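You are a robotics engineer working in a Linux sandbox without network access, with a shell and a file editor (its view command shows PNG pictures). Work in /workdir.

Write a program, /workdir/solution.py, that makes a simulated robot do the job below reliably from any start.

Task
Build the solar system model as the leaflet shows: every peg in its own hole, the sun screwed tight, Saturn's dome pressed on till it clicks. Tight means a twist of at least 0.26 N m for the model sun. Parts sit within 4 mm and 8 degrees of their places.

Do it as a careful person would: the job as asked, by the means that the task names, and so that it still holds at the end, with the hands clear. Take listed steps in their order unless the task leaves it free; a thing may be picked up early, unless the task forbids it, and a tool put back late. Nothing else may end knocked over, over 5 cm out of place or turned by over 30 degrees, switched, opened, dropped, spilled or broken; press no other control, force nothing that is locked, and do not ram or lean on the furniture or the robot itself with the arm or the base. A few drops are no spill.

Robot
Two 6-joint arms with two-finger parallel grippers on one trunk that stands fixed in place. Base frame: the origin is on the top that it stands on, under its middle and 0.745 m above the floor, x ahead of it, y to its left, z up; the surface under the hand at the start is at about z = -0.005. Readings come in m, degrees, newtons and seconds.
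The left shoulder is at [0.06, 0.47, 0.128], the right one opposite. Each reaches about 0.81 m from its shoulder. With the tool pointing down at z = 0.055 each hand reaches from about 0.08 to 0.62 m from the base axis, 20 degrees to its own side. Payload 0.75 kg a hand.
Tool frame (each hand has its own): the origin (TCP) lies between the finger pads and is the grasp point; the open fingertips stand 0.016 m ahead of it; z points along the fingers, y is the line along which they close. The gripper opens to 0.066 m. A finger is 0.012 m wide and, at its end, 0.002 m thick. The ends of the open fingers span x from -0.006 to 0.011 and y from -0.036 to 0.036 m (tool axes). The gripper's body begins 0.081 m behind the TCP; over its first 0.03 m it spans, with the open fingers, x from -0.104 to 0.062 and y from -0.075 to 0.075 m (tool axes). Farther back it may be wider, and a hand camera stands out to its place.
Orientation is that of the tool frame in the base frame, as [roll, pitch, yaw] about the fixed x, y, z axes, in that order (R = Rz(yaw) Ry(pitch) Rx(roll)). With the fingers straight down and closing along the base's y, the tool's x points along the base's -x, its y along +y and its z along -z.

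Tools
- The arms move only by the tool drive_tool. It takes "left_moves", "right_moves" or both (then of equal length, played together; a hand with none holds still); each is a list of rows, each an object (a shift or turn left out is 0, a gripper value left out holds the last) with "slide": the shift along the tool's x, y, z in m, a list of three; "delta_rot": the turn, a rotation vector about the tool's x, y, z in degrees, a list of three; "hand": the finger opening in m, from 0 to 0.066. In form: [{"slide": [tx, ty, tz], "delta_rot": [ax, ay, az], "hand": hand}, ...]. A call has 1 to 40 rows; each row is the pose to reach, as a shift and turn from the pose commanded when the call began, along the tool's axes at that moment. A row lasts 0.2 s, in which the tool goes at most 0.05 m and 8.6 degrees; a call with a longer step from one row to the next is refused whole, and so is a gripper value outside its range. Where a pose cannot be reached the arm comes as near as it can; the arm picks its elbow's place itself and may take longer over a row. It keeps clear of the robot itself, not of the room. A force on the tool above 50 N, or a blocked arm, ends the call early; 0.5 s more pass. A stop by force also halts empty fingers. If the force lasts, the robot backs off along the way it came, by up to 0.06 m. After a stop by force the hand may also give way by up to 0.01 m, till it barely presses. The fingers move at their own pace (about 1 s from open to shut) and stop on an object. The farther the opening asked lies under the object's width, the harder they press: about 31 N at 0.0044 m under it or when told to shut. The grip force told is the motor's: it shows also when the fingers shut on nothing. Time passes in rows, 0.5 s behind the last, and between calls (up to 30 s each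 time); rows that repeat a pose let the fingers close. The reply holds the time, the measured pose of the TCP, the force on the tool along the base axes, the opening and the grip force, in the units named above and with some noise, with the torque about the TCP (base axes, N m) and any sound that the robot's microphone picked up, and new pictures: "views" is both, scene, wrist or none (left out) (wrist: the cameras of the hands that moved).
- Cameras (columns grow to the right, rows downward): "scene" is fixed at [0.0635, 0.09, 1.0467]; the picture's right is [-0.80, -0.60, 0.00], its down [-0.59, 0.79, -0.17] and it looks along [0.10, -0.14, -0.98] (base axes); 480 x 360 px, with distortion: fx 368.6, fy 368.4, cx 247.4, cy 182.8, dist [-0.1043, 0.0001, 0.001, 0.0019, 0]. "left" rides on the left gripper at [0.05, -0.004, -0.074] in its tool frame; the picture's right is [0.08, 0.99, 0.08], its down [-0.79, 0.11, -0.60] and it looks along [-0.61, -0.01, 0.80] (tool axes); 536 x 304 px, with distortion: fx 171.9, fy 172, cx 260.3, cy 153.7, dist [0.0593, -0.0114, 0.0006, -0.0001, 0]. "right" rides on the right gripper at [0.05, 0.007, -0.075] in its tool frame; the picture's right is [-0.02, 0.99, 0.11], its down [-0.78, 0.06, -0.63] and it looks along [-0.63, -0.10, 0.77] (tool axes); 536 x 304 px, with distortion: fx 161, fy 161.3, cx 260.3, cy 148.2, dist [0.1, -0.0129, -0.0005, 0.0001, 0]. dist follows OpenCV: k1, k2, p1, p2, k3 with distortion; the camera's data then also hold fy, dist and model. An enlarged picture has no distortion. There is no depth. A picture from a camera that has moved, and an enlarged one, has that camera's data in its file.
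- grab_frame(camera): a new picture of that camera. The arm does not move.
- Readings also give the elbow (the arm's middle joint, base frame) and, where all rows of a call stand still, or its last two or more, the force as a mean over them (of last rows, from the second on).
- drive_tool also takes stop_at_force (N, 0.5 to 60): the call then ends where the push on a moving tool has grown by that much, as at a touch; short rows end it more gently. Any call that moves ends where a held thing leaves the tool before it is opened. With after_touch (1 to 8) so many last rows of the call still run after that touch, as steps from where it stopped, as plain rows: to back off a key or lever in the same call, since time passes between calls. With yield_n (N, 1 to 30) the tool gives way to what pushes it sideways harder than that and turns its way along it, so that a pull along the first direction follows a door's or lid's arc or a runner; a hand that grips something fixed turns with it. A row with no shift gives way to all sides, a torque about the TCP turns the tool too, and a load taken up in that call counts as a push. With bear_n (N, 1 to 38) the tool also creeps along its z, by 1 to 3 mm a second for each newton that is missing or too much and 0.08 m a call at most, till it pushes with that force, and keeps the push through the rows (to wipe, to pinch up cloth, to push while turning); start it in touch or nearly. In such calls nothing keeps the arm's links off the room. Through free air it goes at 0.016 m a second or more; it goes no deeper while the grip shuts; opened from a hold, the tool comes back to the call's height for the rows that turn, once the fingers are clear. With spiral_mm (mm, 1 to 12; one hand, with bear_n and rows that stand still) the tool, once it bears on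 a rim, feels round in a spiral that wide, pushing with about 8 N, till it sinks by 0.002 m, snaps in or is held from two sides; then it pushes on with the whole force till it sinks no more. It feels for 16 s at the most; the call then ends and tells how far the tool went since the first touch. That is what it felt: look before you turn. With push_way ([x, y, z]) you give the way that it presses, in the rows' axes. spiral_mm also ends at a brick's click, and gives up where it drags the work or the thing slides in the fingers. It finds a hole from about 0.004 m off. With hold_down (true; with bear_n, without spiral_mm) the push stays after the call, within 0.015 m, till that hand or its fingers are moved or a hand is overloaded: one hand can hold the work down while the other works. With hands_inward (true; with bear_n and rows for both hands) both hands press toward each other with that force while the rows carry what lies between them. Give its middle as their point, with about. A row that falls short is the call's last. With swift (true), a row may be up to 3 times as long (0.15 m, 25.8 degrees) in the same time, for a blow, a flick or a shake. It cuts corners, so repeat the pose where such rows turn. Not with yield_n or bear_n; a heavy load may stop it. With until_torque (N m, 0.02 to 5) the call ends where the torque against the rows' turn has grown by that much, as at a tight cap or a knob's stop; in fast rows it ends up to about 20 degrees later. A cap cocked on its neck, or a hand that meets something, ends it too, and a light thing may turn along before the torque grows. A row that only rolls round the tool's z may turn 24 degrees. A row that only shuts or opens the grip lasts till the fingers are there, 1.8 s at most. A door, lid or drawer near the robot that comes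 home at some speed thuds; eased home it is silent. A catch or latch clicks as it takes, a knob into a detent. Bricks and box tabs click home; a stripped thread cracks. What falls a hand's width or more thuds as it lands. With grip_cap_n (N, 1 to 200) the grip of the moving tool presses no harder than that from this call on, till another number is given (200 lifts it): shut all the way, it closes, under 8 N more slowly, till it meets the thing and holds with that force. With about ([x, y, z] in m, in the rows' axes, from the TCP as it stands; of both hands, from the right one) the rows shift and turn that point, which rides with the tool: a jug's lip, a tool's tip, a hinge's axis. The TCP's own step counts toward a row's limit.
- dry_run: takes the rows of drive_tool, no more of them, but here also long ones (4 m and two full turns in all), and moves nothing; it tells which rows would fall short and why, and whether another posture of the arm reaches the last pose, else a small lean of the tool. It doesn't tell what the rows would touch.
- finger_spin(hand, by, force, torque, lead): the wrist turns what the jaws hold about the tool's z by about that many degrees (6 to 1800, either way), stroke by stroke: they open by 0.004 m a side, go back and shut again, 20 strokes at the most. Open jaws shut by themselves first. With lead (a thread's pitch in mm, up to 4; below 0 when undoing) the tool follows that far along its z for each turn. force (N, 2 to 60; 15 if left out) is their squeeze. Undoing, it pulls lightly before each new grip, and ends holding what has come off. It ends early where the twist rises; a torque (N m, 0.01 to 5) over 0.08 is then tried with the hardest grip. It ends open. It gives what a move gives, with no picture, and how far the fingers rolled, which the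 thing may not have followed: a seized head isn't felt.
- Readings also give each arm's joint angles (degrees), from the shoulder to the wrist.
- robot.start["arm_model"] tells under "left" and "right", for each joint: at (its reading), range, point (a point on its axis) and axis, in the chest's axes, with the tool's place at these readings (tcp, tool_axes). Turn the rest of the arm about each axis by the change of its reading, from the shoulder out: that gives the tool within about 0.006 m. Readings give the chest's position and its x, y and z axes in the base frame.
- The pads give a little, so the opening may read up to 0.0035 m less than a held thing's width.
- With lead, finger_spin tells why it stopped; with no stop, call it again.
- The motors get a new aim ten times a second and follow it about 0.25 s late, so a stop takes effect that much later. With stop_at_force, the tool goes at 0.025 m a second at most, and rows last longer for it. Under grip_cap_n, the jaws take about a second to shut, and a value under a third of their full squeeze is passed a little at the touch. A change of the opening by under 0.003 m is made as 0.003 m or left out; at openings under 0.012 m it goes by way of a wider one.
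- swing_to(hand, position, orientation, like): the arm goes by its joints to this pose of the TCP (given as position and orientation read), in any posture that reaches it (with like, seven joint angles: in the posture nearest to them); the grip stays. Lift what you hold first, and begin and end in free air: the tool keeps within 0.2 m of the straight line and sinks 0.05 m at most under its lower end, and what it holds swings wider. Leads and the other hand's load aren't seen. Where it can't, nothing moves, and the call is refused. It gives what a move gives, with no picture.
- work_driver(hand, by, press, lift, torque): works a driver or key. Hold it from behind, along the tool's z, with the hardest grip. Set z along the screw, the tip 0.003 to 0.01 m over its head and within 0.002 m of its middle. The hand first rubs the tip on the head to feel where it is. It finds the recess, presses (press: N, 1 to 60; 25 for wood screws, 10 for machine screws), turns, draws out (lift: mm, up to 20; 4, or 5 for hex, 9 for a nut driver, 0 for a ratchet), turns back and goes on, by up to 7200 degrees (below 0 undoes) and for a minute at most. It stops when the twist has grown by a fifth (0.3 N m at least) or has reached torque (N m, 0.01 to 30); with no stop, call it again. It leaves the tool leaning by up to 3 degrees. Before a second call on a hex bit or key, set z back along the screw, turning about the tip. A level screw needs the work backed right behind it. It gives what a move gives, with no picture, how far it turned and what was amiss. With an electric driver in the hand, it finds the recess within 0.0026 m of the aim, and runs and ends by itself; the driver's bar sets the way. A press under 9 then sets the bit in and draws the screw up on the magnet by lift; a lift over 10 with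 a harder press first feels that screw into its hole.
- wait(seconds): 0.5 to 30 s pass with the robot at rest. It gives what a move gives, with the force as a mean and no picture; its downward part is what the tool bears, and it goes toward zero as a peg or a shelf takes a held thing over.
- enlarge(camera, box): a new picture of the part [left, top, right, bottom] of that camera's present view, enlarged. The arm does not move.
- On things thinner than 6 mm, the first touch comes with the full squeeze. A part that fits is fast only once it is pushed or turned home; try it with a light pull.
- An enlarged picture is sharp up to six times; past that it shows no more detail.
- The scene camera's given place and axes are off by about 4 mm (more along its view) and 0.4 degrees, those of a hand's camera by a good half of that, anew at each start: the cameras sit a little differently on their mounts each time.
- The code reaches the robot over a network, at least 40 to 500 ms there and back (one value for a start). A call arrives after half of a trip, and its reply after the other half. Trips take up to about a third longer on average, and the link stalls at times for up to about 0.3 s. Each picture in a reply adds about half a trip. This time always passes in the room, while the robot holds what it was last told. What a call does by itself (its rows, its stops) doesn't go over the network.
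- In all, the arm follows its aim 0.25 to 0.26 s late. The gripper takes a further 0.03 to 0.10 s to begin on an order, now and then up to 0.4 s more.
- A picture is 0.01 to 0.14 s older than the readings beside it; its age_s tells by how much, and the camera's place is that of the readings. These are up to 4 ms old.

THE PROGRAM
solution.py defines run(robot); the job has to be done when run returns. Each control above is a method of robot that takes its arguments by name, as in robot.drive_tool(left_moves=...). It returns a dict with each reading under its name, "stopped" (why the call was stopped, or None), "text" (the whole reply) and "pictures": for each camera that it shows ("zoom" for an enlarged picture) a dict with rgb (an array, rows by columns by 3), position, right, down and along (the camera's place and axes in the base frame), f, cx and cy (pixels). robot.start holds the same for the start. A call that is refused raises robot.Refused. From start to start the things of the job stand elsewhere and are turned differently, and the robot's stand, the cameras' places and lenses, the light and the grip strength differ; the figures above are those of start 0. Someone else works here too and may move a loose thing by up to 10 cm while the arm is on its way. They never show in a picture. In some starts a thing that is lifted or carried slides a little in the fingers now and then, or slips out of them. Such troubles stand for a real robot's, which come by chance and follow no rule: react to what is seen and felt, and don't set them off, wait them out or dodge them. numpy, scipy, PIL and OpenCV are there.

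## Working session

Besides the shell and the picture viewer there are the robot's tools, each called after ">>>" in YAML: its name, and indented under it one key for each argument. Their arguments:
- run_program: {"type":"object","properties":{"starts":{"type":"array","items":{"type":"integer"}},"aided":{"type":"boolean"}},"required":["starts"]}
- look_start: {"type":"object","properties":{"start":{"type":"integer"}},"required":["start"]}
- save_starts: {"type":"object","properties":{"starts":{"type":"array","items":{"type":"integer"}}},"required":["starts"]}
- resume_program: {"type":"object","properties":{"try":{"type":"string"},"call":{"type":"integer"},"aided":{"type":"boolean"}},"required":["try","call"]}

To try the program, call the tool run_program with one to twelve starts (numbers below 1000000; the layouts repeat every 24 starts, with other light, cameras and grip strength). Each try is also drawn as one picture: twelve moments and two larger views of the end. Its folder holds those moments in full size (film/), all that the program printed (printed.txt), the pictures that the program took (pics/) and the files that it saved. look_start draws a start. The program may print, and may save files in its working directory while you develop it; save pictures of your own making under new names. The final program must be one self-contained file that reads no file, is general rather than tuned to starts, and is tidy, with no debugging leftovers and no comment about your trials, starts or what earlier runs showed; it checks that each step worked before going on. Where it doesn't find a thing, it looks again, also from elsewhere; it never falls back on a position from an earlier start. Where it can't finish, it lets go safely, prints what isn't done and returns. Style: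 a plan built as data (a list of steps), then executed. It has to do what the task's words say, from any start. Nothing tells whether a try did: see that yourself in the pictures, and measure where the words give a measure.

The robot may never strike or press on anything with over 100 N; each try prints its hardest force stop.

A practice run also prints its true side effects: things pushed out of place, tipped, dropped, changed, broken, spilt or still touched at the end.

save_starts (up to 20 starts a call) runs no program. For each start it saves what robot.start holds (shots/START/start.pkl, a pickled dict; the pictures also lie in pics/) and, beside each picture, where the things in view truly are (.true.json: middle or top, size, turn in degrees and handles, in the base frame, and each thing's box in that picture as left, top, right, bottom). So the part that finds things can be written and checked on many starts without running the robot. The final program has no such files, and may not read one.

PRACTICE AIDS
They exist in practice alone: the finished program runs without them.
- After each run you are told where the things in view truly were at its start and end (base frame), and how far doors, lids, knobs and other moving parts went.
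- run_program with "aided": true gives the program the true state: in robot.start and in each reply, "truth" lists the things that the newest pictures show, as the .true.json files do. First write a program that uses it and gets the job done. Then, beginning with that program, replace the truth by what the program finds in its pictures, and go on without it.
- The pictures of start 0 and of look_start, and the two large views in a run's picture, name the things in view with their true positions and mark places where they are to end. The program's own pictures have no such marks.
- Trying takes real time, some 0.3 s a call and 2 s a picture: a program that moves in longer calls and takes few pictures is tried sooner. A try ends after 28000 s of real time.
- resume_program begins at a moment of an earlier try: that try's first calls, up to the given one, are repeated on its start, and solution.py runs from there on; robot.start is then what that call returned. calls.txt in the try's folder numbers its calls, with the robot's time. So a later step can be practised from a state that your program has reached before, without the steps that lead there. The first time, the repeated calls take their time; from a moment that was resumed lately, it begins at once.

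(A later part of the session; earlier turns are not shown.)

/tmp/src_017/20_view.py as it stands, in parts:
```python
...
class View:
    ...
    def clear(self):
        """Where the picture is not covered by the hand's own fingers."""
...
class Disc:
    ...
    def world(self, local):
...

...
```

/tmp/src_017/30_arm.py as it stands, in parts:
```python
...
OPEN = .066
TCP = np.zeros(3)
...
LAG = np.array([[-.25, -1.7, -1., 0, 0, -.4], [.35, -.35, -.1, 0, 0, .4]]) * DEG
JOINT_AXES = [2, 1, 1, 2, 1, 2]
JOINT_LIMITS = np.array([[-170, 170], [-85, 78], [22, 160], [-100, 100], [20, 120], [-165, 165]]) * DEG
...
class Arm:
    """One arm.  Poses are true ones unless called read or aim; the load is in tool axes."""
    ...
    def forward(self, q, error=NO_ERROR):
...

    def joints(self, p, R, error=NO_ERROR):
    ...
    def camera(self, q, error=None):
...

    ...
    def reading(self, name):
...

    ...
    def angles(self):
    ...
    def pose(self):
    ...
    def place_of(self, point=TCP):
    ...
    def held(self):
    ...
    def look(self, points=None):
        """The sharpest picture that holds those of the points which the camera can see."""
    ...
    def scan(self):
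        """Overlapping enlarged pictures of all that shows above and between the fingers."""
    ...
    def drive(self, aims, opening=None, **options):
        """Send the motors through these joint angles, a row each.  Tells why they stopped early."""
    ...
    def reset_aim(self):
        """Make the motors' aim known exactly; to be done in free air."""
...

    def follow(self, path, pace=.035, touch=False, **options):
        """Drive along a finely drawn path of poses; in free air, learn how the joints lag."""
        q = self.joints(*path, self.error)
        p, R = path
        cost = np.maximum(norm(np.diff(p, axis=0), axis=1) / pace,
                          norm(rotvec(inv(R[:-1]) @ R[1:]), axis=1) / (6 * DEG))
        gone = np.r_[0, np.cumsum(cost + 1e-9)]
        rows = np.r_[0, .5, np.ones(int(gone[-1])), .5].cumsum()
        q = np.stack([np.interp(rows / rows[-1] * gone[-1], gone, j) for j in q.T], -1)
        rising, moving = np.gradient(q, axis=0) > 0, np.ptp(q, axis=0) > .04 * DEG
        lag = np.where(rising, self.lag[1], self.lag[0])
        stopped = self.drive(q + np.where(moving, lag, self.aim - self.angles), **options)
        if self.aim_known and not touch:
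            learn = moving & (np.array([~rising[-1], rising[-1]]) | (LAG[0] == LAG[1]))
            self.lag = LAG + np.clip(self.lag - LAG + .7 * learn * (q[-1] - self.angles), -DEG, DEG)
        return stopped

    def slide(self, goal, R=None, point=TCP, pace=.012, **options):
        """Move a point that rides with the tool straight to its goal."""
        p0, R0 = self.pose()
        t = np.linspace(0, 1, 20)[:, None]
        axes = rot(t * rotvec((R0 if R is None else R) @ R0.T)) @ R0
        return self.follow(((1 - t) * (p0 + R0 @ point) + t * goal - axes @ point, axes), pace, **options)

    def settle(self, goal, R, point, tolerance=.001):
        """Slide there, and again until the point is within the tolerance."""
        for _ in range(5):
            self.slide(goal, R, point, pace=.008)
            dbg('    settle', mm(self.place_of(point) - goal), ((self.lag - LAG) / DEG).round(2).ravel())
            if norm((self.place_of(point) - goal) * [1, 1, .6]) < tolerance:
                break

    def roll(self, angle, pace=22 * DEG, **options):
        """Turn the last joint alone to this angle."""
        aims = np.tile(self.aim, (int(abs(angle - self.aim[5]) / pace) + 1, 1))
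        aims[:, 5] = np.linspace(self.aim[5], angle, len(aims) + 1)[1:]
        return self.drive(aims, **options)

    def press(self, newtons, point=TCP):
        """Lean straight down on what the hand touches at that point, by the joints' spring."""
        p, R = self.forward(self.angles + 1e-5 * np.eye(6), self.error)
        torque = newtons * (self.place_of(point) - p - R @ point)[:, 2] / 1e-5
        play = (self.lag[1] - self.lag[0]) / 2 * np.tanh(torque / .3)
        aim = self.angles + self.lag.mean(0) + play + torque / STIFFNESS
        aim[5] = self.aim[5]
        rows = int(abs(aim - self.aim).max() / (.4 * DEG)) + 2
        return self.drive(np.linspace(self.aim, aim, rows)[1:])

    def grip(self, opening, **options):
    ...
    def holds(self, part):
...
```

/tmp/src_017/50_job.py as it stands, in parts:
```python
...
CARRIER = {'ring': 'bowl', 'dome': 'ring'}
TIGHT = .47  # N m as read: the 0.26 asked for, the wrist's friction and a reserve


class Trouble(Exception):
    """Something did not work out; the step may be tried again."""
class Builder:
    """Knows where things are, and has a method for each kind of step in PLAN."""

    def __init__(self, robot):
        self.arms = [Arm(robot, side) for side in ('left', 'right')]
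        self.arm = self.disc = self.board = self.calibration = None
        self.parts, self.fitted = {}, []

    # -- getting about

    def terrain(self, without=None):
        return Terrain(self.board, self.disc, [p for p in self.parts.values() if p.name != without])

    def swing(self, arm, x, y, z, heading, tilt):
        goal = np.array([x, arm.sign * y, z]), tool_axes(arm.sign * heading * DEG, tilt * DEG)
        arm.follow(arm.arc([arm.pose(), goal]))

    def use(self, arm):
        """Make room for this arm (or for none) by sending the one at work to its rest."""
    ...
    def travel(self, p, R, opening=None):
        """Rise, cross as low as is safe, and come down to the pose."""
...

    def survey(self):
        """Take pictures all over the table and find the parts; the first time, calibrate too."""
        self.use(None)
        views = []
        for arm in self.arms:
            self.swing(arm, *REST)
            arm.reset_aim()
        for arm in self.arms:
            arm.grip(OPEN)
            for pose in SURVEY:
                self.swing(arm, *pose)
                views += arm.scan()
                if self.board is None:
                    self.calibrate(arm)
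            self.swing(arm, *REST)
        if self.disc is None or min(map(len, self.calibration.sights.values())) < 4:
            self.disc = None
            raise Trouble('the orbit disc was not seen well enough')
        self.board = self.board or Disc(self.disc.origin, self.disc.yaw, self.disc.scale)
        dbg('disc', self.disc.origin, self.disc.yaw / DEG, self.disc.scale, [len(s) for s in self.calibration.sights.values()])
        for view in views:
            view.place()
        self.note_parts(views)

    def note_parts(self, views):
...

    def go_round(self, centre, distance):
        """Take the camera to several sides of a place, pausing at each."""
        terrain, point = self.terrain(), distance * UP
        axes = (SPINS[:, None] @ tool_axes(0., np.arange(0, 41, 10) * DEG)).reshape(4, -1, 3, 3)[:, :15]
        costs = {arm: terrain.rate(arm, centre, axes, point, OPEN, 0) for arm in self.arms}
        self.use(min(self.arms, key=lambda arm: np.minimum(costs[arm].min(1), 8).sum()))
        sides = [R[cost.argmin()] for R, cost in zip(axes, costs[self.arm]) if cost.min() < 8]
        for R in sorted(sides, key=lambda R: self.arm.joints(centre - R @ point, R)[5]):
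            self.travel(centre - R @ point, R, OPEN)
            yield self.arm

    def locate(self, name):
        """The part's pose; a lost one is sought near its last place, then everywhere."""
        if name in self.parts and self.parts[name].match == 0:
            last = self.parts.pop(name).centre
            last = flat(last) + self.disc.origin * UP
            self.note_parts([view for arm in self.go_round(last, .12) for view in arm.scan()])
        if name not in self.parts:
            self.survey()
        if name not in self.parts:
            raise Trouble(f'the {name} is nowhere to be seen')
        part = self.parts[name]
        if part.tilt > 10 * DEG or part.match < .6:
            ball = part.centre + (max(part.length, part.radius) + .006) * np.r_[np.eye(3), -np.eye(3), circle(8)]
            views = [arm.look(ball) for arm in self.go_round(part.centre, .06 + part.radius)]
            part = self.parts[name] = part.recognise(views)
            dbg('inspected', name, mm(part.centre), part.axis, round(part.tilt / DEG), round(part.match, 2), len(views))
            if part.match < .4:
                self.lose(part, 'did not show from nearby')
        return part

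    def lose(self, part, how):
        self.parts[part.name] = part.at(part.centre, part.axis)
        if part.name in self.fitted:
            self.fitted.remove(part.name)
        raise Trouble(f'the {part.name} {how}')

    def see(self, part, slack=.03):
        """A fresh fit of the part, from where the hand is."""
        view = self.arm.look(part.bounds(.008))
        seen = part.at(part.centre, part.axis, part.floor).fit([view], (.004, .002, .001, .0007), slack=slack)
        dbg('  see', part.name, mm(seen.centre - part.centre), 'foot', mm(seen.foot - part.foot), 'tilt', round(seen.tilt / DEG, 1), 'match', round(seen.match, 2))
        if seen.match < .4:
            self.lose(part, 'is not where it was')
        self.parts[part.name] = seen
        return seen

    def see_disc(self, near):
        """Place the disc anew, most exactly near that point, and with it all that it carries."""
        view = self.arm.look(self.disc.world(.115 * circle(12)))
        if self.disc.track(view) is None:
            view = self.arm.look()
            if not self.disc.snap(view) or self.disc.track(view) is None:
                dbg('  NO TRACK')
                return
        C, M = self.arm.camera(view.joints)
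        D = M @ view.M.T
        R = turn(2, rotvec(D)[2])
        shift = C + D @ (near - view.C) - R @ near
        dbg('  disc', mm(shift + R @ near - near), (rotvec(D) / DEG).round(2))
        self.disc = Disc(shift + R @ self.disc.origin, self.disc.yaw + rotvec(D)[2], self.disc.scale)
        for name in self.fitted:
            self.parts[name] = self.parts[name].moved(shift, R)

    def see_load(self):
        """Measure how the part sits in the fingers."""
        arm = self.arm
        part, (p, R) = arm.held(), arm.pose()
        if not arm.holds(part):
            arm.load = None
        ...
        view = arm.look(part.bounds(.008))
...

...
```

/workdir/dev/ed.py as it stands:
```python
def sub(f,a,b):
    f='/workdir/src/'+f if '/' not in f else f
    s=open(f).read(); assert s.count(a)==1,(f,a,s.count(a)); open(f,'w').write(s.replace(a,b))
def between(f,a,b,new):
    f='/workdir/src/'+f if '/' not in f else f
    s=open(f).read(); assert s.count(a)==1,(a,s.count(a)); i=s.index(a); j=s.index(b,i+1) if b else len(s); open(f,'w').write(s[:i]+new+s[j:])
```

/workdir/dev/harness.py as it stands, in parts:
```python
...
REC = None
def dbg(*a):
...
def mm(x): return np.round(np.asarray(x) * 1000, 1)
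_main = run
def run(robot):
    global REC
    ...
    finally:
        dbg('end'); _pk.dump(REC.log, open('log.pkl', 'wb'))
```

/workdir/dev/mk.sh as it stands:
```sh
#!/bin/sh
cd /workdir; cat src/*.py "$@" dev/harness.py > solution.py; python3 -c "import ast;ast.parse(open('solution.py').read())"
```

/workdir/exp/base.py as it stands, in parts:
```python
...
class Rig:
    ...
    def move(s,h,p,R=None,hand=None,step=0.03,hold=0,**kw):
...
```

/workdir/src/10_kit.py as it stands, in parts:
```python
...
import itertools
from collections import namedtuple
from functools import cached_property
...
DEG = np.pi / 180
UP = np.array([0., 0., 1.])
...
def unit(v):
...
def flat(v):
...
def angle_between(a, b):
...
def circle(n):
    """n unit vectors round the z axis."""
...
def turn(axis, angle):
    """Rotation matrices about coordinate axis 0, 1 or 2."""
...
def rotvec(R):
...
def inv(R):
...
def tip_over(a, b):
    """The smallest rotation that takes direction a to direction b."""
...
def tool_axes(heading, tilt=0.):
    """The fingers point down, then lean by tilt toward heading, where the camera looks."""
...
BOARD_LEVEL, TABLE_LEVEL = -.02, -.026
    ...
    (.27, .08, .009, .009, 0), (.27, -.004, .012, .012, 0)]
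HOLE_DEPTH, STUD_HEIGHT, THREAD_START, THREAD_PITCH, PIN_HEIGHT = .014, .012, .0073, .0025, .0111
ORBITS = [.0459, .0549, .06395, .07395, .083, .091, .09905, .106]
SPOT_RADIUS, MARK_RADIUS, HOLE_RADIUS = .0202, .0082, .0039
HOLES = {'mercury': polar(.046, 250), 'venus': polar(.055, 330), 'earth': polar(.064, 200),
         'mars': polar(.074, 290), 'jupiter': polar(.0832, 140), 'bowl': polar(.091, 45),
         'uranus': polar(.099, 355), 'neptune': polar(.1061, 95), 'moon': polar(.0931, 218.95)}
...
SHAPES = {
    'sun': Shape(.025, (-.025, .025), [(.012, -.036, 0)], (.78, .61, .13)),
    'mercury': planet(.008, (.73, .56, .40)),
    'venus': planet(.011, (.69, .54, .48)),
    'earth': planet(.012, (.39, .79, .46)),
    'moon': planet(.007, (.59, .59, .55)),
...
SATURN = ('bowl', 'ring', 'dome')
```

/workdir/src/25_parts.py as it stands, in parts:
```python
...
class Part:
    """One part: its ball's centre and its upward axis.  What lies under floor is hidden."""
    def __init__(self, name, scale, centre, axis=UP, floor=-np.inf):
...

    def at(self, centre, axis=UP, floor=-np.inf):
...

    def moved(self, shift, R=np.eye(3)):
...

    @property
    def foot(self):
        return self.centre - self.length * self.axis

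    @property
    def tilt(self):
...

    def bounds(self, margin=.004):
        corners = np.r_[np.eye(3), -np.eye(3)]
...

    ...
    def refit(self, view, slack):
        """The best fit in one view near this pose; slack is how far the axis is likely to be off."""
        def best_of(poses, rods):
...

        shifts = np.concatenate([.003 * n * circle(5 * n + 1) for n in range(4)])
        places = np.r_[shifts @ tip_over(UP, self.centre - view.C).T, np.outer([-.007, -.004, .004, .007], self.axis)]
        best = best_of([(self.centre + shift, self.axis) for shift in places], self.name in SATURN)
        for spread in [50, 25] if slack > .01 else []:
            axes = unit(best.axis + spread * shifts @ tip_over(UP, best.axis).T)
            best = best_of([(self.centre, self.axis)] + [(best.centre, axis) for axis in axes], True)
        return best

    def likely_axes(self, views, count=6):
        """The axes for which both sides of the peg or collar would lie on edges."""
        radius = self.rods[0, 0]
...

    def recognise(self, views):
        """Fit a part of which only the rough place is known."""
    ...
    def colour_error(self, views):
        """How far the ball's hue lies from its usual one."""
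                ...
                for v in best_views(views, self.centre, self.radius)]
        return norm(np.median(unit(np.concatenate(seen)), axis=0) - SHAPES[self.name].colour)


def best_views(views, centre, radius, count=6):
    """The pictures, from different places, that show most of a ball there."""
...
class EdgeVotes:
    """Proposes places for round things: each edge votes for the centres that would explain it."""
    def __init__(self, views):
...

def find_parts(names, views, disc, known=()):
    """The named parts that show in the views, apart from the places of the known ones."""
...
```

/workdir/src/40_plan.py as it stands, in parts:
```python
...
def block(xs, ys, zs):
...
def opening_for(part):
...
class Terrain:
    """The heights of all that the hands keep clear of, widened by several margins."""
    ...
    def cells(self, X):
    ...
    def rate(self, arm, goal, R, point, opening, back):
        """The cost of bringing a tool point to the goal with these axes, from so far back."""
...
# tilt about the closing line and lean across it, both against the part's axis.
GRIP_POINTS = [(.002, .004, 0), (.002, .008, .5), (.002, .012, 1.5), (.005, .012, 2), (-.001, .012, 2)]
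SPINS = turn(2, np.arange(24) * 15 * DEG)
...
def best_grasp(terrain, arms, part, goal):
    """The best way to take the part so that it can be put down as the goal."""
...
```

```bash
cd /workdir && export OMP_NUM_THREADS=1 && PYTHONPATH=dev python3 - <<'E'
from ed import *
# ---- perception
between('25_parts.py','        shifts = np.conc','    def likely_axes','''        shifts = np.concatenate([.003 * n * circle(5 * n + 1) for n in range(4)])
        poses = [(self.centre + shift, self.axis) for shift in shifts @ tip_over(UP, self.centre - view.C).T]
        poses += [(self.centre + slip * self.axis, self.axis) for slip in np.arange(-.01, .011, .004)]
        best = best_of(poses, self.name in SATURN)
        for spread in [50, 25] if slack > .01 else []:
            axes = unit(best.axis + spread * shifts @ tip_over(UP, best.axis).T)
            best, poses = best_of(poses + [(best.centre, axis) for axis in axes], True), poses[:1]
        return best

''')
between('25_parts.py','def find_parts(',None,'''def find_parts(names, views, disc, possible, hints=()):
    """The named parts that show in the views at possible places; the hints are tried first."""
    votes, found = EdgeVotes(views), []
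    for name in names:
        part = Part(name, disc.scale, None)
        low = disc.world([0, 0, TABLE_LEVEL])[2] + min(part.radius, part.length)
        high = disc.origin[2] + max(part.length - .018, min(part.radius, part.length))
        places = [place for height in np.arange(high, low - .002, -.003)
                  for place in votes.places(part.radius, height, name not in ('ring', 'bowl'), 30)]
        tried = []
        for centre in list(hints) + [centre for _, centre in sorted(places, key=lambda place: -place[0])]:
            if all(norm(centre - other) > .008 for other in tried) and possible(centre):
                tried.append(centre)
                if part.at(centre).colour_error(views) > .2:
                    continue
                guess = part.at(centre).recognise(views)
                if guess.match > .4:
                    found.append((guess.match - guess.colour_error(views), guess))
                if guess.match > .7 and found[-1][0] > .6 and len(tried) > 5 or len(tried) > 100:
                    break
    parts = {}
    for rating, part in sorted(found, key=lambda pair: -pair[0]):
        free = all(norm(part.centre - p.centre) > max(part.radius, p.radius) for p in parts.values())
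        if rating > .3 and free and part.name not in parts and possible(part.centre):
            parts[part.name] = part
    return parts
''')
sub('25_parts.py','''        return norm(np.median(unit(np.concatenate(seen)), axis=0) - SHAPES[self.name].colour)''',
'''        hues = unit(np.concatenate(seen + [np.zeros((1, 3))]))
        return norm(np.median(hues, axis=0) - SHAPES[self.name].colour)''')
# ---- motion
between('30_arm.py','    def follow(self','    def slide(self','''    def learn_lag(self, wanted, rising, gain):
        """Note by how much the joints have missed these angles, coming through free air."""
        if self.aim_known:
            change = gain * (np.array([~rising, rising]) | ~STICKY) * (wanted - self.angles)
            self.lag = LAG + np.clip(self.lag - LAG + change, -1.5 * DEG, 1.5 * DEG)

    def follow(self, path, pace=.035, touch=False, **options):
        """Drive along a finely drawn path of poses."""
        q = self.joints(*path, self.error)
        p, R = path
        cost = np.maximum(norm(np.diff(p, axis=0), axis=1) / pace,
                          norm(rotvec(inv(R[:-1]) @ R[1:]), axis=1) / (6 * DEG))
        gone = np.r_[0, np.cumsum(cost + 1e-9)]
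        rows = np.r_[0, .5, np.ones(int(gone[-1])), .5].cumsum()
        q = np.stack([np.interp(rows / rows[-1] * gone[-1], gone, j) for j in q.T], -1)
        rising, moving = np.gradient(q, axis=0) > 0, np.ptp(q, axis=0) > .15 * DEG
        lag = np.where(moving, np.where(rising, self.lag[1], self.lag[0]), self.lag.mean(0))
        stopped = self.drive(q + lag, **options)
        if not touch:
            self.learn_lag(q[-1], rising[-1], .6 * ((abs(q[-1] - q[-3]) > .4 * DEG) | ~STICKY))
        return stopped

''')
between('30_arm.py','    def settle(self','    def roll(self','''    def jacobian(self, q, point):
        """Where a tool point is at these angles, and how it moves with each of them."""
        p, R = self.forward(q + 1e-5 * np.eye(7, 6), self.error)
        places = p + R @ point
        return places[6], (places[:6] - places[6]).T / 1e-5

    def approach(self, goal, R, point, way, gaps):
        """Bring a tool point exactly to the goal along a way, pausing so far short of it.

        A sticky joint either keeps its direction or stands still, and the others make up for it.
        Past the goal, the hand stops where it feels a touch.
        """
        places = goal - np.outer(gaps, way)
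        self.slide(places[0], R, point, pace=.008)
        q = self.joints(places - R @ point, R, self.error)
        rising, still = q[-1] > q[0], STICKY & (abs(q[-1] - q[0]) < .15 * DEG * len(q))
        for i in range(1, len(q)):
            wanted = np.where(still, self.angles, q[i])
            place, J = self.jacobian(wanted, point)
            share = np.where(STICKY, .25, 1) * ~still
            wanted += share * (np.linalg.pinv(J * share, .02) @ (places[i] - place))
            aim = wanted + np.where(still, self.lag.mean(0), np.where(rising, self.lag[1], self.lag[0]))
            before = np.array(self.reading('ft_force'))
            stopped = self.drive([(self.aim + aim) / 2, aim])
            dbg('    down', mm(gaps[i]), mm(self.place_of(point) - places[i]), self.reading('ft_force'), still * 1)
            if stopped or gaps[i] < 0 and (before - self.reading('ft_force')) @ way > 3.5:
                return
            if gaps[i] > 0:
                self.learn_lag(wanted, rising, ~still / (i + .3))

''')
sub('30_arm.py','''        p, R = self.forward(self.angles + 1e-5 * np.eye(6), self.error)
        torque = newtons * (self.place_of(point) - p - R @ point)[:, 2] / 1e-5
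''','''        torque = -newtons * self.jacobian(self.angles, point)[1][2]
''')
sub('30_arm.py','JOINT_AXES =','STICKY = LAG[0] < LAG[1]\nJOINT_AXES =')
sub('40_plan.py','[(.002, .004, 0), (.002, .008, .5), (.002, .012, 1.5), (.005, .012, 2), (-.001, .012, 2)]','[(.002, .008, 0), (.002, .012, 1.5), (.005, .012, 2), (-.001, .012, 2)]')
E
sed 's/ z[0-9]* [0-9]*s w[0-9]*//' runs/017_start59/dbg.txt | grep -v "twist\|travel\|settle\|down" | sed -n '/STEP fit bowl/,/TROUBLE/p' | cut -c1-140
```

```text
[598] STEP fit bowl
[598] MOVE bowl to bowl right cost 1.0 direct 1.0 tilt 16 axis in tool [-0.2756 -0.     -0.9613] [2. 0. 4.]
[603]   see bowl [-0.1  0.5 -0.1] foot [-0.4  1.  -0.1] tilt 0.8 match 0.68
[610]   shut 0.0297 0.0325 [4.9, 4.7, 0.6]
[612]   load [2.6 0.1 3.6] moved [ 0.1  0.4 -0.2] foot [ 0.5  0.9 -0.3] match 0.83 0.0297
[612]   carry cost 0.6
[615]   disc [ 0.3 -0.6  0.2] [-0.07  0.03  0.03]
[616]   load [ 2.8 -0.4  3.1] moved [ 0.2 -0.5 -0.5] foot [ 0.  -0.6 -0.5] match 0.7 0.0297
[624]   in [ 1.7  1.3 -0.5] [1.2, 0.4, 4.8]
[626]   disc [-0.3  0.3 -0. ] [-0.06  0.07  0.03]
[627]   load [ 4.5  0.5 -1.6] moved [ 1.8  0.9 -4.7] foot [ 4.   1.2 -5.4] match 0.47 0.0297
[636]   in [2.7 4.2 3.2] [-0.1, 0.7, 8.8]
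[638]   disc [-0.2 -0.   0.1] [-0.11  0.06  0.01]
[639]   load [2.3 0.3 2.7] moved [-2.2 -0.2  4.3] foot [ 1.9 -0.4  2.7] match 0.64 0.0294
[644]   in [ 0.4 -0.4 -5.8] [0.3, 1.3, 2.2]
[645]   home [ 1.2  1.3 -1.6] [2.2, 1.9, 5.5]
[648]   disc [ 0.3 -0.1  0. ] [-0.06  0.02 -0.05]
[649]   see bowl [-0.2 -0.5 -0.7] foot [-0.2 -0.4 -0.7] tilt 0.1 match 0.76
[649] STEP fit ring
[649] MOVE ring to ring right cost 1.4 direct 1.4 tilt 16 axis in tool [-0.2756 -0.     -0.9613] [2. 0. 8.]
[653]   see ring [0.  0.1 0.4] foot [0.1 0.1 0.4] tilt 0.0 match 0.95
[657]   shut 0.0548 0.0567 [0.9, 0.8, 3.9]
[659]   load [1.7 0.  7. ] moved [-0.1 -0.4 -1.5] foot [-0.1 -0.4 -1.5] match 0.94 0.0548
[659]   carry cost 0.6
[664]   disc [-0.1  0.1 -0.1] [-0.08  0.07  0.04]
[665]   see bowl [-0.   0.3  0.2] foot [0.  0.3 0.2] tilt 0.1 match 0.74
[666]   load [1.8 0.  7.2] moved [0.1 0.  0.2] foot [0.1 0.  0.2] match 0.94 0.0548
[675]   in [ 0.4  0.  -6.1] [-0.7, -0.4, 1.5]
[676]   home [ 1.3  0.9 -1. ] [0.1, 0.6, 2.2]
[679]   disc [-0.   0.1  0.2] [-0.03  0.02 -0.08]
[680]   see ring [ 1.2  1.1 -1.2] foot [ 1.2  1.1 -1.2] tilt 0.1 match 0.95
[680] STEP fit dome
[680] MOVE dome to dome right cost 2.5 direct 2.5 tilt 16 axis in tool [-0.2756 -0.     -0.9613] [ 2.  0. 12.]
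[683]   see dome [-0.3  0.2  0.4] foot [-0.3  0.2  0.4] tilt 0.1 match 0.78
[687]   shut 0.0305 0.0327 [1.5, -0.8, 1.7]
[689]   load [ 2.2  0.1 11.2] moved [ 0.9  0.3 -1.1] foot [ 0.9  0.3 -1.1] match 0.73 0.0305
[689]   carry cost 0.7
[694]   disc [-0.3 -0.3  0.4] [-0.08  0.03 -0.04]
[695]   see ring [-0.2 -0.3 -0.3] foot [-0.2 -0.3 -0.3] tilt 0.4 match 0.93
[696]   load [ 2.2  0.3 11. ] moved [-0.   0.1 -0.3] foot [-0.1  0.1 -0.3] match 0.74 0.0305
[705]   in [ 1.   0.8 -1.6] [-0.2, 1.0, 1.9]
[708]   disc [ 0.3  0.1 -0.3] [-0.05  0.06  0.04]
[709]   see ring [1.4 0.9 0.1] foot [1.3 0.8 0.1] tilt 3.1 match 0.93
[710]   load [ 1.5  0.1 11.8] moved [-0.7 -0.1  0.8] foot [-0.7 -0.1  0.8] match 0.73 0.0305
[719]   in [-1.2  0.6 -3.5] [0.5, 0.8, 1.8]
[720]   home [0.6 1.4 2.5] [1.8, 1.9, 5.7]
[721]   pressed [0.6 0.8 1.9] [-0.1, 1.0, 11.5]
[725]   disc [-0.1  0.1  0.1] [-0.05  0.04  0.02]
[726]   see dome [-2.6 -1.5  2.6] foot [-2.4 -1.4  2.6] tilt 0.1 match 0.83
[726] MOVE dome to dome right cost 3.4 direct 3.4 tilt 16 axis in tool [-0.2756 -0.     -0.9613] [ 5.  0. 12.]
[730]   see dome [-0.1 -0.2 -0.2] foot [-0.1 -0.2 -0.2] tilt 0.0 match 0.8
[738]   shut 0.0313 0.0327 [-1.9, -1.0, 1.7]
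[740]   load [ 5.2 -0.1 10.5] moved [ 0.  -1.  -0.8] foot [-0.2 -0.9 -0.8] match 0.75 0.0313
[740]   carry cost 0.8
[745]   disc [-0.1 -0.  -0.3] [-0.08  0.07  0.03]
[746]   see ring [-2.  -1.3  0.2] foot [-1.9 -1.2  0.2] tilt 0.7 match 0.93
[747]   load [ 5.3  0.6 11.3] moved [0.1 0.7 0.8] foot [0.1 0.7 0.8] match 0.75 0.0313
[756]   in [-0.   0.4 -4.6] [0.6, -0.2, 2.7]
[757]   home [0.6 2.1 1.9] [1.7, 1.3, 6.5]
[758]   pressed [-0.   1.3  1.6] [-2.1, -2.2, 8.7]
[762]   disc [ 0.1 -0.1 -0.1] [-0.01  0.01 -0.06]
[763]   see dome [-2.2 -2.4  6.3] foot [-3.2 -2.7  6.5] tilt 16.2 match 0.28
[763] TROUBLE the dome is not where it was
```

```bash
cd /workdir && export OMP_NUM_THREADS=1 && PYTHONPATH=dev python3 - <<'E'
from ed import *
sub('30_arm.py','''            before = np.array(self.reading('ft_force'))
''','''            if gaps[i - 1] > 0:
                free = np.array(self.reading('ft_force'))
''')
sub('30_arm.py',"(before - self.reading('ft_force'))","(free - self.reading('ft_force'))")
sub('10_kit.py','HOLE_DEPTH, STUD_HEIGHT, THREAD_START, THREAD_PITCH, PIN_HEIGHT = .014, .012, .0073, .0025, .0111\n',
 'STUD_HEIGHT, THREAD_START, THREAD_PITCH = .012, .0073, .0025\nHOLE_DEPTH, PIN_HEIGHT, SNAP_TRAVEL = .014, .0111, .002\n')
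sub('10_kit.py','import namedtuple','import Counter, namedtuple')
J='50_job.py'
sub(J,'''TIGHT = .47  # N m as read: the 0.26 asked for, the wrist's friction and a reserve
''','''GAPS = [.024, .018, .013, .008, .003]
# Twists in N m as read, which includes up to 0.15 of the wrist's own friction.
TIGHT, THREAD_END = .42, .6
''')
between(J,'    def __init__(self, robot):','    # -- getting about','''    def __init__(self, robot):
        self.arms = [Arm(robot, side) for side in ('left', 'right')]
        self.arm = self.disc = self.board = self.calibration = None
        self.parts, self.mirages, self.done = {}, [], []

    @property
    def fitted(self):
        return [name for action, name in self.done if action == 'fit']

''')
sub(J,'''    def survey(self):
''','''    def survey(self, _=None):
''')
between(J,'        self.note_parts(views)\n','    def go_round','''        self.note_parts([name for name in SHAPES if name not in self.fitted], views)

    def note_parts(self, names, views, hints=()):
        room = Terrain(self.board, self.disc, [])
        taken = self.mirages + [part for part in self.parts.values() if part.name not in names]

        def possible(centre):
            return (centre[2] > room.maps[0][room.cells(centre)] - .015
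                    and all(norm(centre - part.centre) > min(part.radius, .006 if part.name in SATURN else 1)
                            for part in taken))

        found = find_parts(names, views, self.disc, possible, hints) if views else {}
        dbg('found', *[f'{n}{mm(p.centre).round().astype(int).tolist()} t{p.tilt / DEG:.0f} m{p.match:.2f}' for n, p in found.items()])
        self.parts.update(found)

''')
between(J,'    def locate(self','    def see_disc','''    def locate(self, name):
        """The part's pose; a lost one is sought near its last place, then everywhere."""
        if name in self.parts and self.parts[name].match == 0:
            last = self.parts[name].centre
            views = [view for arm in self.go_round(flat(last) + self.disc.origin * UP, .13) for view in arm.scan()]
            del self.parts[name]
            self.note_parts([name], views, [last])
        if name not in self.parts:
            self.survey()
        if name not in self.parts:
            self.mirages.clear()
            raise Trouble(f'the {name} is nowhere to be seen')
        part = self.parts[name]
        if part.tilt > 10 * DEG or part.match < .55:
            ball = part.centre + (max(part.length, part.radius) + .006) * np.r_[np.eye(3), -np.eye(3), circle(8)]
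            views = [arm.look(ball) for arm in self.go_round(part.centre, .06 + part.radius)]
            seen = part.at(part.centre).recognise(views) if len(views) > 1 else part
            dbg('inspected', name, mm(seen.centre), seen.axis, round(seen.tilt / DEG), round(seen.match, 2), len(views))
            if seen.match < .45:
                self.mirages.append(part)
                self.lose(part, 'did not show from nearby')
            self.parts[name] = seen
        return self.parts[name]

    def lose(self, part, how):
        self.parts[part.name] = part.at(part.centre, part.axis)
        self.done = [step for step in self.done if step[1] != part.name]
        raise Trouble(f'the {part.name} {how}')

    def see(self, part, slack=.02):
        """A fresh fit of the part, from where the hand is."""
        seen = part.refit(self.arm.look(part.bounds(.01)), slack)
        dbg('  see', part.name, mm(seen.centre - part.centre), 'foot', mm(seen.foot - part.foot), 'tilt', round(seen.tilt / DEG, 1), 'match', round(seen.match, 2))
        if seen.match < .45 or norm(seen.centre - part.centre) > .007:
            self.lose(part, 'is not where it was')
        self.parts[part.name] = seen
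        return seen

''')
between(J,'    def see_load(self',None,'''    def check_hold(self):
        arm = self.arm
        if not arm.holds(arm.load):
            part, arm.load = arm.held(), None
            self.lose(part.at(flat(part.centre) + self.disc.origin * UP), 'slipped out of the fingers')

    def see_load(self):
        """Measure how the part sits in the fingers."""
        self.check_hold()
        arm = self.arm
        part, (p, R) = arm.held(), arm.pose()
        seen = part.refit(arm.look(part.bounds(.012)), .02)
        dbg('  load', mm(R.T @ (seen.centre - p)), 'moved', mm(R.T @ (seen.centre - part.centre)), 'foot', mm(R.T @ (seen.foot - part.foot)), 'match', round(seen.match, 2), arm.reading('grip_width'))
        if seen.match > .45:
            arm.load = seen.moved(-R.T @ p, R.T)

    # -- places

    def seat(self, part, hole):
        """The part as it is let go at that place, and how far it has sunk in or on by then."""
        axis, scale = UP, self.disc.scale
        if hole in HOLES:
            foot, sunk = self.disc.world(HOLES[hole] - HOLE_DEPTH * UP), scale * HOLE_DEPTH
        elif hole == 'sun':
            foot, sunk = self.disc.world(THREAD_START * UP), scale * (STUD_HEIGHT - THREAD_START)
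        elif hole == 'ring':
            foot, axis, sunk = self.parts['bowl'].centre, self.parts['bowl'].axis, scale * PIN_HEIGHT
        else:
            ring = self.parts['ring']
            foot, axis = ring.centre + (ring.top + SNAP_TRAVEL) * ring.axis, ring.axis
            sunk = scale * PIN_HEIGHT - 2 * ring.top - SNAP_TRAVEL
        return part.at(foot + part.length * axis, axis, self.disc.origin[2] + .001), sunk

    def sits(self, part, hole):
        """Whether the part is at that place, given the play of a peg in its hole."""
        off = part.centre - self.seat(part, hole)[0].centre
        return -.003 - THREAD_START < off[2] < .003 and norm(flat(off)) < .0055

    def resting_places(self, part, tilts):
        """Poses of the part, so far off the upright, on a free and level spot for each arm."""
        spots = block(np.arange(.08, .42, .02), np.arange(-.34, .35, .02), [0.])
        terrain = self.terrain(part.name)
        ground = terrain.maps[-1][terrain.cells(spots[:, None] + np.r_[.04 * circle(12), [TCP]])]
        for arm in self.arms:
            best = np.argmin(30 * np.ptp(ground, axis=1) + norm(spots - [.15, .15 * arm.sign, 0], axis=1))
            for tilt, heading in itertools.product(tilts, circle(8)):
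                height = max(part.length * np.cos(tilt) + part.rods[0, 0] * np.sin(tilt), part.radius * np.sin(tilt))
                axis = np.cos(tilt) * UP + np.sin(tilt) * heading
                yield part.at(spots[best] + (ground[best].max() + height) * UP, axis)

    def choose_move(self, part):
        """A grasp, and where it takes the part: to its own place, or where the grasp can be changed."""
        terrain, goal = self.terrain(part.name), self.seat(part, part.name)[0]
        direct = best_grasp(terrain, self.arms, part, goal)
        moves, stops = [(direct.cost, direct, goal, part.name)], []
        if direct.cost > 8 and part.name in HOLES:
            stops += [(self.seat(part, hole)[0], hole, 3) for hole in HOLES if hole not in self.fitted + [part.name]]
        if direct.cost > 16 and part.tilt > 30 * DEG:
            stops += [(stop, None, 8) for stop in self.resting_places(part, [part.lying_tilt])]
        for stop, hole, bother in stops:
            first = best_grasp(terrain, self.arms, part, stop)
            moves.append((first.cost + best_grasp(terrain, self.arms, stop, goal).cost + bother, first, stop, hole))
        cost, grasp, stop, hole = min(moves, key=lambda move: move[0])
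        dbg('MOVE', part.name, 'to', hole, grasp.arm.side, 'cost', round(cost, 1), 'direct', round(direct.cost, 1), 'tilt', round(angle_between(grasp.axes[:, 2], -UP) / DEG), 'axis in tool', grasp.axes.T @ part.axis, mm(grasp.point))
        if cost > 50:
            raise Trouble(f'the hands cannot get at the {part.name}')
        return grasp, stop, hole

    # -- handling

    def pick(self, part, grasp):
        _, arm, R, point = grasp
        self.use(arm)
        self.travel(part.centre - R @ (point + (part.radius + .02) * UP), R, opening_for(part))
        part = self.see(part)
        arm.approach(part.centre, R, point, R[:, 2], np.subtract(GAPS, GAPS[-1]))
        p, R = arm.pose()
        arm.grip(0)
        dbg('  shut', arm.reading('grip_width'), round(2 * part.radius, 4), arm.reading('ft_force'))
        if not arm.holds(part):
            self.let_go(part)
            self.lose(part, 'was missed by the fingers')
        load = self.parts.pop(part.name).moved(-R.T @ p, R.T)
        arm.load = load.at(load.centre * [1, 0, 1], load.axis)
        arm.slide(p + .03 * UP, R, touch=True)
        self.see_load()

    def let_go(self, part):
        arm = self.arm
        arm.grip(opening_for(part))
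        arm.load, self.parts[part.name] = None, part
        p, R = arm.pose()
        arm.slide(p - (part.radius + .02) * R[:, 2], R, pace=.008, touch=True)

    def best_axes(self, terrain, goal):
        """The cost and the tool's axes of the best way to hold the load as the goal."""
        load, down = self.arm.load, tool_axes(0.)
        R = tip_over(UP, goal.axis) @ SPINS @ tip_over(down @ load.axis, UP) @ down
        cost = terrain.rate(self.arm, goal.centre + .003 * UP, R, load.centre, opening_for(load), load.radius + .02)
        return cost.min(), R[cost.argmin()]

    def carry(self, goal, height):
        """Bring the load so high over its goal.  Gives the tool's axes."""
        cost, R = self.best_axes(self.terrain(), goal)
        dbg('  carry cost', round(cost, 1))
        if cost > 60:
            raise Trouble(f'the {goal.name} sits badly in the fingers')
        self.travel(goal.foot + height * UP - R @ self.arm.load.foot, R)
        return R

    def lay_down(self, goal):
        R = self.carry(goal, .03)
        self.see_load()
        self.arm.approach(goal.centre, R, self.arm.load.centre, -UP, GAPS + [-.001, -.004])
        self.let_go(goal)

    def empty_hand(self):
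        """Lay down what is still held after some trouble, as flat as the hand can."""
        if self.arm and self.arm.load:
            self.check_hold()
            load, terrain = self.arm.load, self.terrain()
            places = self.resting_places(load, np.linspace(0, load.lying_tilt, 5) if load.name in HOLES else [0])
            self.lay_down(min(places, key=lambda goal: self.best_axes(terrain, goal)[0] - 10 * goal.tilt))

    def insert(self, hole):
        """Set the load into its hole or onto its pin, and let go of it there."""
        arm, R = self.arm, None
        for attempt in range(8):
            goal, sunk = self.seat(arm.load, hole)
            if R is None:
                R = self.carry(goal, sunk + .032)
            if hole in CARRIER:
                arm.slide(goal.foot + (sunk + .04) * UP - .035 * unit(flat(R[:, 0])), R, arm.load.foot)
            self.see_disc(goal.foot)
            if hole in CARRIER:
                self.see(self.parts[CARRIER[hole]])
            self.see_load()
            before, goal, tip = goal, self.seat(arm.load, hole)[0], arm.load.foot
            if norm(goal.foot - before.foot) > .008 or angle_between(R @ arm.load.axis, goal.axis) > 7 * DEG:
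                R = None
                continue
            R, mouth = tip_over(R @ arm.load.axis, goal.axis) @ R, goal.foot + sunk * goal.axis
            aside = [0, 0, .0012, -.0012][attempt % 4] * unit(flat(mouth - arm.camera(arm.angles)[0]))
            arm.approach(mouth + aside, R, tip, -goal.axis, GAPS + list(-np.arange(.002, sunk + .005, .004)))
            entered = mouth[2] - min(.005, .55 * sunk)
            if arm.place_of(tip)[2] > entered and attempt >= 4:
                arm.drive([arm.aim] * 3, bear_n=5, spiral_mm=3, push_way=(R.T @ -UP).tolist())
                dbg('  spiral', mm(arm.place_of(tip) - mouth), arm.reading('ft_force'))
            elif goal.foot[2] + .002 < arm.place_of(tip)[2] < mouth[2] - .002:
                arm.press(6, tip)
                dbg('  pressed', mm(arm.place_of(tip) - mouth), arm.reading('ft_force'))
            dbg('  in', attempt, mm(arm.place_of(tip) - mouth), 'of', mm(sunk), arm.reading('ft_force'))
            self.check_hold()
            if arm.place_of(tip)[2] < entered:
                arm.press(0, tip)
                return self.let_go(goal)
            arm.slide(flat(arm.place_of(tip)) + (mouth[2] + .034) * UP, R, tip, touch=True)
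            arm.reset_aim()
        raise Trouble(f'the {goal.name} does not go into its place')

    # -- the steps

    def fit(self, name):
        """Put the part in its place."""
        for _ in range(4):
            part = self.locate(name)
            if self.sits(part, name):
                return
            grasp, goal, hole = self.choose_move(part)
            self.pick(part, grasp)
            if hole is None:
                self.lay_down(goal)
                continue
            self.insert(hole)
            self.see_disc(goal.foot)
            goal, sunk = self.seat(part, hole)
            part = self.see(goal)
            if hole not in CARRIER:
                part.axis = unit(part.centre - goal.foot - sunk / 2 * UP)
        raise Trouble(f'the {name} does not sit right')

    def screw(self, name):
        """Turn the sun down its thread in strokes, bearing on it so that the disc stays put."""
        self.use(min(self.arms, key=lambda arm: norm(arm.shoulder - self.disc.origin)))
        arm, point = self.arm, .007 * UP
        for _ in range(8):
            sun = self.parts[name]
            x, y, _ = sun.centre - arm.shoulder
            R = tool_axes(np.arctan2(y, x)) @ turn(2, -155 * DEG)
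            self.travel(sun.centre + .04 * UP - R @ point, R, OPEN)
            self.see_disc(self.disc.origin)
            sun = self.see(sun.at(self.parts[name].centre, UP, self.disc.origin[2] + .001), slack=.001)
            to_go = (sun.foot - self.disc.origin)[2] / (self.disc.scale * THREAD_PITCH) * 2 * np.pi
            arm.approach(sun.centre, R, point, -UP, np.subtract(GAPS, GAPS[-1]))
            arm.grip(0)
            arm.press(9, point)
            dbg('stroke', mm(sun.foot - self.disc.origin), 'to go', round(to_go / DEG), arm.reading('ft_force'), arm.reading('grip_width'))
            free = min(arm.aim[5] + to_go - 80 * DEG, JOINT_LIMITS[5, 1])
            if free > arm.aim[5]:
                arm.roll(free, 14 * DEG, until_torque=.2)
                dbg('  rolled', round(arm.angles[5] / DEG), arm.reading('wrist_torque'), arm.reading('ft_force'), arm.reading('grip_width'))
            twist = self.tighten(point) if arm.aim[5] < JOINT_LIMITS[5, 1] - 10 * DEG else 0
            arm.roll(arm.angles[5])
            arm.press(0, point)
            self.let_go(sun)
            self.see_disc(self.disc.origin)
            sun = self.see(self.parts[name], slack=.001)
            dbg('tight', twist, mm(sun.foot - self.disc.origin))
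            if twist >= TIGHT and (sun.foot - self.disc.origin)[2] < .0015:
                return
        raise Trouble('the sun does not get tight')

    def tighten(self, point):
        """Turn on in small steps.  Gives the twist reached, or 0 if the stroke ends first."""
        arm, strain, most = self.arm, 0, 0
        arm.press(11, point)
        while arm.aim[5] < JOINT_LIMITS[5, 1]:
            twist = arm.reading('wrist_torque')[2]
            dbg('    twist', round(arm.angles[5] / DEG, 1), twist, arm.reading('ft_force'))
            strain, most = strain + max(0, twist - .3), max(most, twist)
            if twist >= THREAD_END or strain > 2:
                return most
            if twist > .3:
                arm.press(11 + 4 * strain, point)
            arm.roll(arm.aim[5] + (1 if twist > .17 else 2.5) * DEG)
        return 0

    def click(self, name):
        """Press on the dome with the shut fingertips until it is heard to snap home."""
        if any('snap' in arm.heard for arm in self.arms):
            return
        dome, tips = self.parts[name], np.array([.003, 0, .016])
        terrain, axes = self.terrain(name), (SPINS[:, None] @ tool_axes(0., [0, .2, .4])).reshape(-1, 3, 3)
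        costs = {arm: terrain.rate(arm, dome.centre + dome.top * UP, axes, tips, .03, .02) for arm in self.arms}
        self.use(min(self.arms, key=lambda arm: costs[arm].min()))
        arm, R = self.arm, axes[costs[self.arm].argmin()]
        self.travel(dome.centre + (dome.top + .03) * UP - R @ tips, R, .04)
        dome = self.see(dome)
        top = dome.centre + dome.top * UP
        arm.grip(0)
        arm.approach(top, R, tips, -UP, GAPS + [-.001, -.004])
        for newtons in range(8, 41, 4):
            arm.press(newtons, tips)
            dbg('  press', newtons, mm(arm.place_of(tips) - top), arm.reading('ft_force'), arm.heard)
            if 'snap' in arm.heard or norm(arm.place_of(tips) - top) > .009:
                break
        arm.press(0, tips)
        arm.slide(top + .03 * UP, R, tips, touch=True)
        arm.grip(OPEN)
        if 'snap' not in arm.heard:
            raise Trouble('the dome did not click')

    def review(self, _):
        """Look at the finished model from all sides; what is out of place is fitted again."""
        views = []
        for arm in self.go_round(self.disc.origin, .14):
            views += arm.scan()
        self.see_disc(self.disc.origin)
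        for name in [name for name in self.fitted if name != 'bowl']:
            part = self.parts[name]
            seen = part.at(part.centre, part.axis).fit(best_views(views, part.centre, part.radius), rods=name in SATURN)
            dbg('  review', name, mm(seen.centre - self.seat(seen, name)[0].centre), round(seen.match, 2))
            if seen.match < .35 or name != 'ring' and not self.sits(seen, name):
                self.lose(part, 'is out of its place')
            self.parts[name] = seen


PLAN = [('survey', 'table'), ('fit', 'sun'), ('screw', 'sun'),
        ('fit', 'venus'), ('fit', 'mercury'),
        ('fit', 'mars'), ('fit', 'moon'), ('fit', 'earth'),
        ('fit', 'neptune'), ('fit', 'uranus'), ('fit', 'jupiter'),
        ('fit', 'bowl'), ('fit', 'ring'), ('fit', 'dome'), ('click', 'dome'), ('review', 'model')]


def run(robot):
    def attempt(action, *arguments):
        try:
            action(*arguments)
        except (Trouble, robot.Refused) as trouble:
            print('Trouble:', trouble)
            dbg('TROUBLE', trouble)
            return False
        return True

    builder, pending, failures = Builder(robot), PLAN, Counter()
    while pending and failures[pending[0]] < 5:
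        action, name = step = pending[0]
        dbg('STEP', *step)
        if attempt(getattr(builder, action), name):
            builder.done.append(step)
        else:
            failures[step] += 1
            attempt(builder.empty_hand)
        pending = [step for step in PLAN if step not in builder.done]
    attempt(builder.use, None)
    print('Not done: ' + ', '.join(map(' '.join, pending)) if pending else 'The model is built.')
''')
sub('25_parts.py','''    def bounds(self''','''    @property
    def lying_tilt(self):
        return np.arccos((self.radius - self.rods[0, 0]) / self.length)

    def bounds(self''')
E
grep -n "match" src/50_job.py | grep -v dbg | head -20
```

```text
138:        if name in self.parts and self.parts[name].match == 0:
149:        if part.tilt > 10 * DEG or part.match < .55:
154:            if seen.match < .45:
169:        if seen.match < .45 or norm(seen.centre - part.centre) > .007:
204:        if seen.match > .45:
453:            if seen.match < .35 or name != 'ring' and not self.sits(seen, name):
```

```bash
cd /workdir && export OMP_NUM_THREADS=1 && PYTHONPATH=dev python3 - <<'E'
from ed import *
J='50_job.py'
between(J,'    def note_parts(self','    def go_round','''    def note_parts(self, names, views, hints=(), least=0.):
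        """Find these parts where nothing else is known to be."""
        room = Terrain(self.board, self.disc, [])
        stacked = [name for name in self.fitted if name in SATURN]
        taken = self.mirages + [part for part in self.parts.values() if part.name not in names + stacked]

        def possible(centre):
            return (centre[2] > room.maps[0][room.cells(centre)] - .015
                    and all(norm(centre - part.centre) > part.radius for part in taken))

        found = find_parts(names, views, self.disc, possible, hints) if views else {}
        dbg('found', *[f'{n}{mm(p.centre).round().astype(int).tolist()} t{p.tilt / DEG:.0f} m{p.match:.2f}' for n, p in found.items()])
        self.parts.update({name: part for name, part in found.items() if part.match > least})

''')
sub(J,'views, [last])','views, [last], .55)')
sub('dev/harness.py','_main = run\n','''CASES = []
_refit = Part.refit
def _rf(part, v, slack):
    CASES.append(dict(n=REC.n, who=_sys._getframe(1).f_code.co_name, name=part.name, scale=part.scale, centre=part.centre, axis=part.axis, floor=part.floor, slack=slack,
      views=[dict(n=REC.n, f=v.f, middle=v.middle, size=v.size, C=v.C, M=v.M, opening=v.opening, tool=v.tool)]))
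    return _refit(part, v, slack)
Part.refit = _rf
_main = run
''')
sub('dev/harness.py',"open('log.pkl', 'wb'))","open('log.pkl', 'wb')); _pk.dump(CASES, open('cases.pkl', 'wb'))")
E
sh dev/mk.sh; python3 -m pyflakes solution.py 2>&1 | head; cat exp/pl1.py; cat dev/cache.py | head -30
```

```text
python3.13: No module named pyflakes
import sys,time; sys.path.insert(0,'/workdir/dev')
from cache import *
m=load_src(); r=Replay('/workdir/runs/009_start52'); arms=[m.Arm(r,'left'),m.Arm(r,'right')]
TT=pickle.load(open('/workdir/dev/truths.pkl','rb')); rng=np.random.default_rng(0)
ORDER='sun venus mercury mars moon earth neptune uranus jupiter bowl ring dome'.split()
def setup(T):
    d=T['disc']; s=T['board']['size'][0]/.66; disc=m.Disc(np.array([*d['centre'][:2],d['foot_top_z'][0]+.02*s]),d['yaw']*m.DEG,s); parts={}
    for n in ORDER:
        if n not in T: continue
        t=T[n]; P=m.Part(n,s,None); c=np.array(t['centre']); a=m.UP
        if t['tilt']<5: c[2]=t['foot_top_z'][0]+P.length
        else: c[2]=t['foot_top_z'][1]-P.radius; c[2]=disc.world([0,0,-.02])[2]+P.radius; a=m.turn(2,rng.uniform(0,6.28))@m.turn(1,t['tilt']*m.DEG)@m.UP
        parts[n]=P.at(c,a)
    return disc,parts
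def goal(disc,p):
    f={'sun':[0,0,.0073],'ring':m.HOLES['bowl']+[0,0,.0362],'dome':m.HOLES['bowl']+[0,0,.0402]}.get(p.name)
    return p.at(disc.world(m.HOLES[p.name]-.014*m.UP if f is None else f)+p.length*m.UP)
if __name__=='__main__':
  for k in map(int,sys.argv[1:]):
    disc,parts=setup(TT[1000+k]); o=[]; t0=time.time()
    for n in list(parts):
        p=parts.pop(n); ter=m.Terrain(disc,disc,parts.values()); g=goal(disc,p); G=m.best_grasp(ter,arms,p,g); parts[n]=g
        o.append(f"{n[:3]}{'*' if p.tilt>.1 else ''}:{G.arm.side[0]}{G.cost:.0f}"+(f"({m.angle_between(G.axes[:,2],-m.UP)/m.DEG:.0f},{m.angle_between(G.axes[:,2],-p.axis)/m.DEG:.0f},{G.point[2]*1000:.0f})" if G.cost>3 else ''))
    print(k,f'{time.time()-t0:.0f}s',*o)
import sys,pickle,glob; sys.path.insert(0,'/workdir/dev')
from replay import *
def build(run):
    m=load_src(['/workdir/exp/e4.py']); m.dbg=lambda *a:None
    r=Replay(run)
    try: m.run(r)
    except End as e: print('end',e)
    for v in r.views: v.place()
    d=r.cal.disc
    out=dict(views=[dict(rgb=v.rgb,f=v.f,middle=v.middle,size=v.size,C=v.C,M=v.M,side=v.arm.side,joints=v.joints,opening=v.opening,tool=v.arm.forward(v.joints,v.arm.error)) for v in r.views],disc=(d.origin,d.yaw,d.scale),truth=r.truth)
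    pickle.dump(out,open('/tmp/ds_%s.pkl'%run.split('start')[-1],'wb'))
    t=r.truth['disc']; print(run[-8:],d.origin,round(d.yaw/m.DEG,1),round(d.scale*.24,4),t['centre'],t['yaw'],t['size'],t['foot_top_z'],[a.error[12:15].round(4) for a in r.cal.arms])
def load(m,n):
    D=pickle.load(open('/tmp/ds_%s.pkl'%n,'rb')); vs=[]
    for d in D['views']:
        v=m.View.__new__(m.View); v.__dict__.update(d); v.arm=types.SimpleNamespace(white=np.ones(3),side=d['side']); vs.append(v)
    return vs,m.Disc(*D['disc']),D['truth']
SETS=[14,25,50,52,53,54,55,56,57,59,60,67,68,69]
if __name__=='__main__':
    for run in sorted(glob.glob('/workdir/runs/00[89]_*')): build(run)
```

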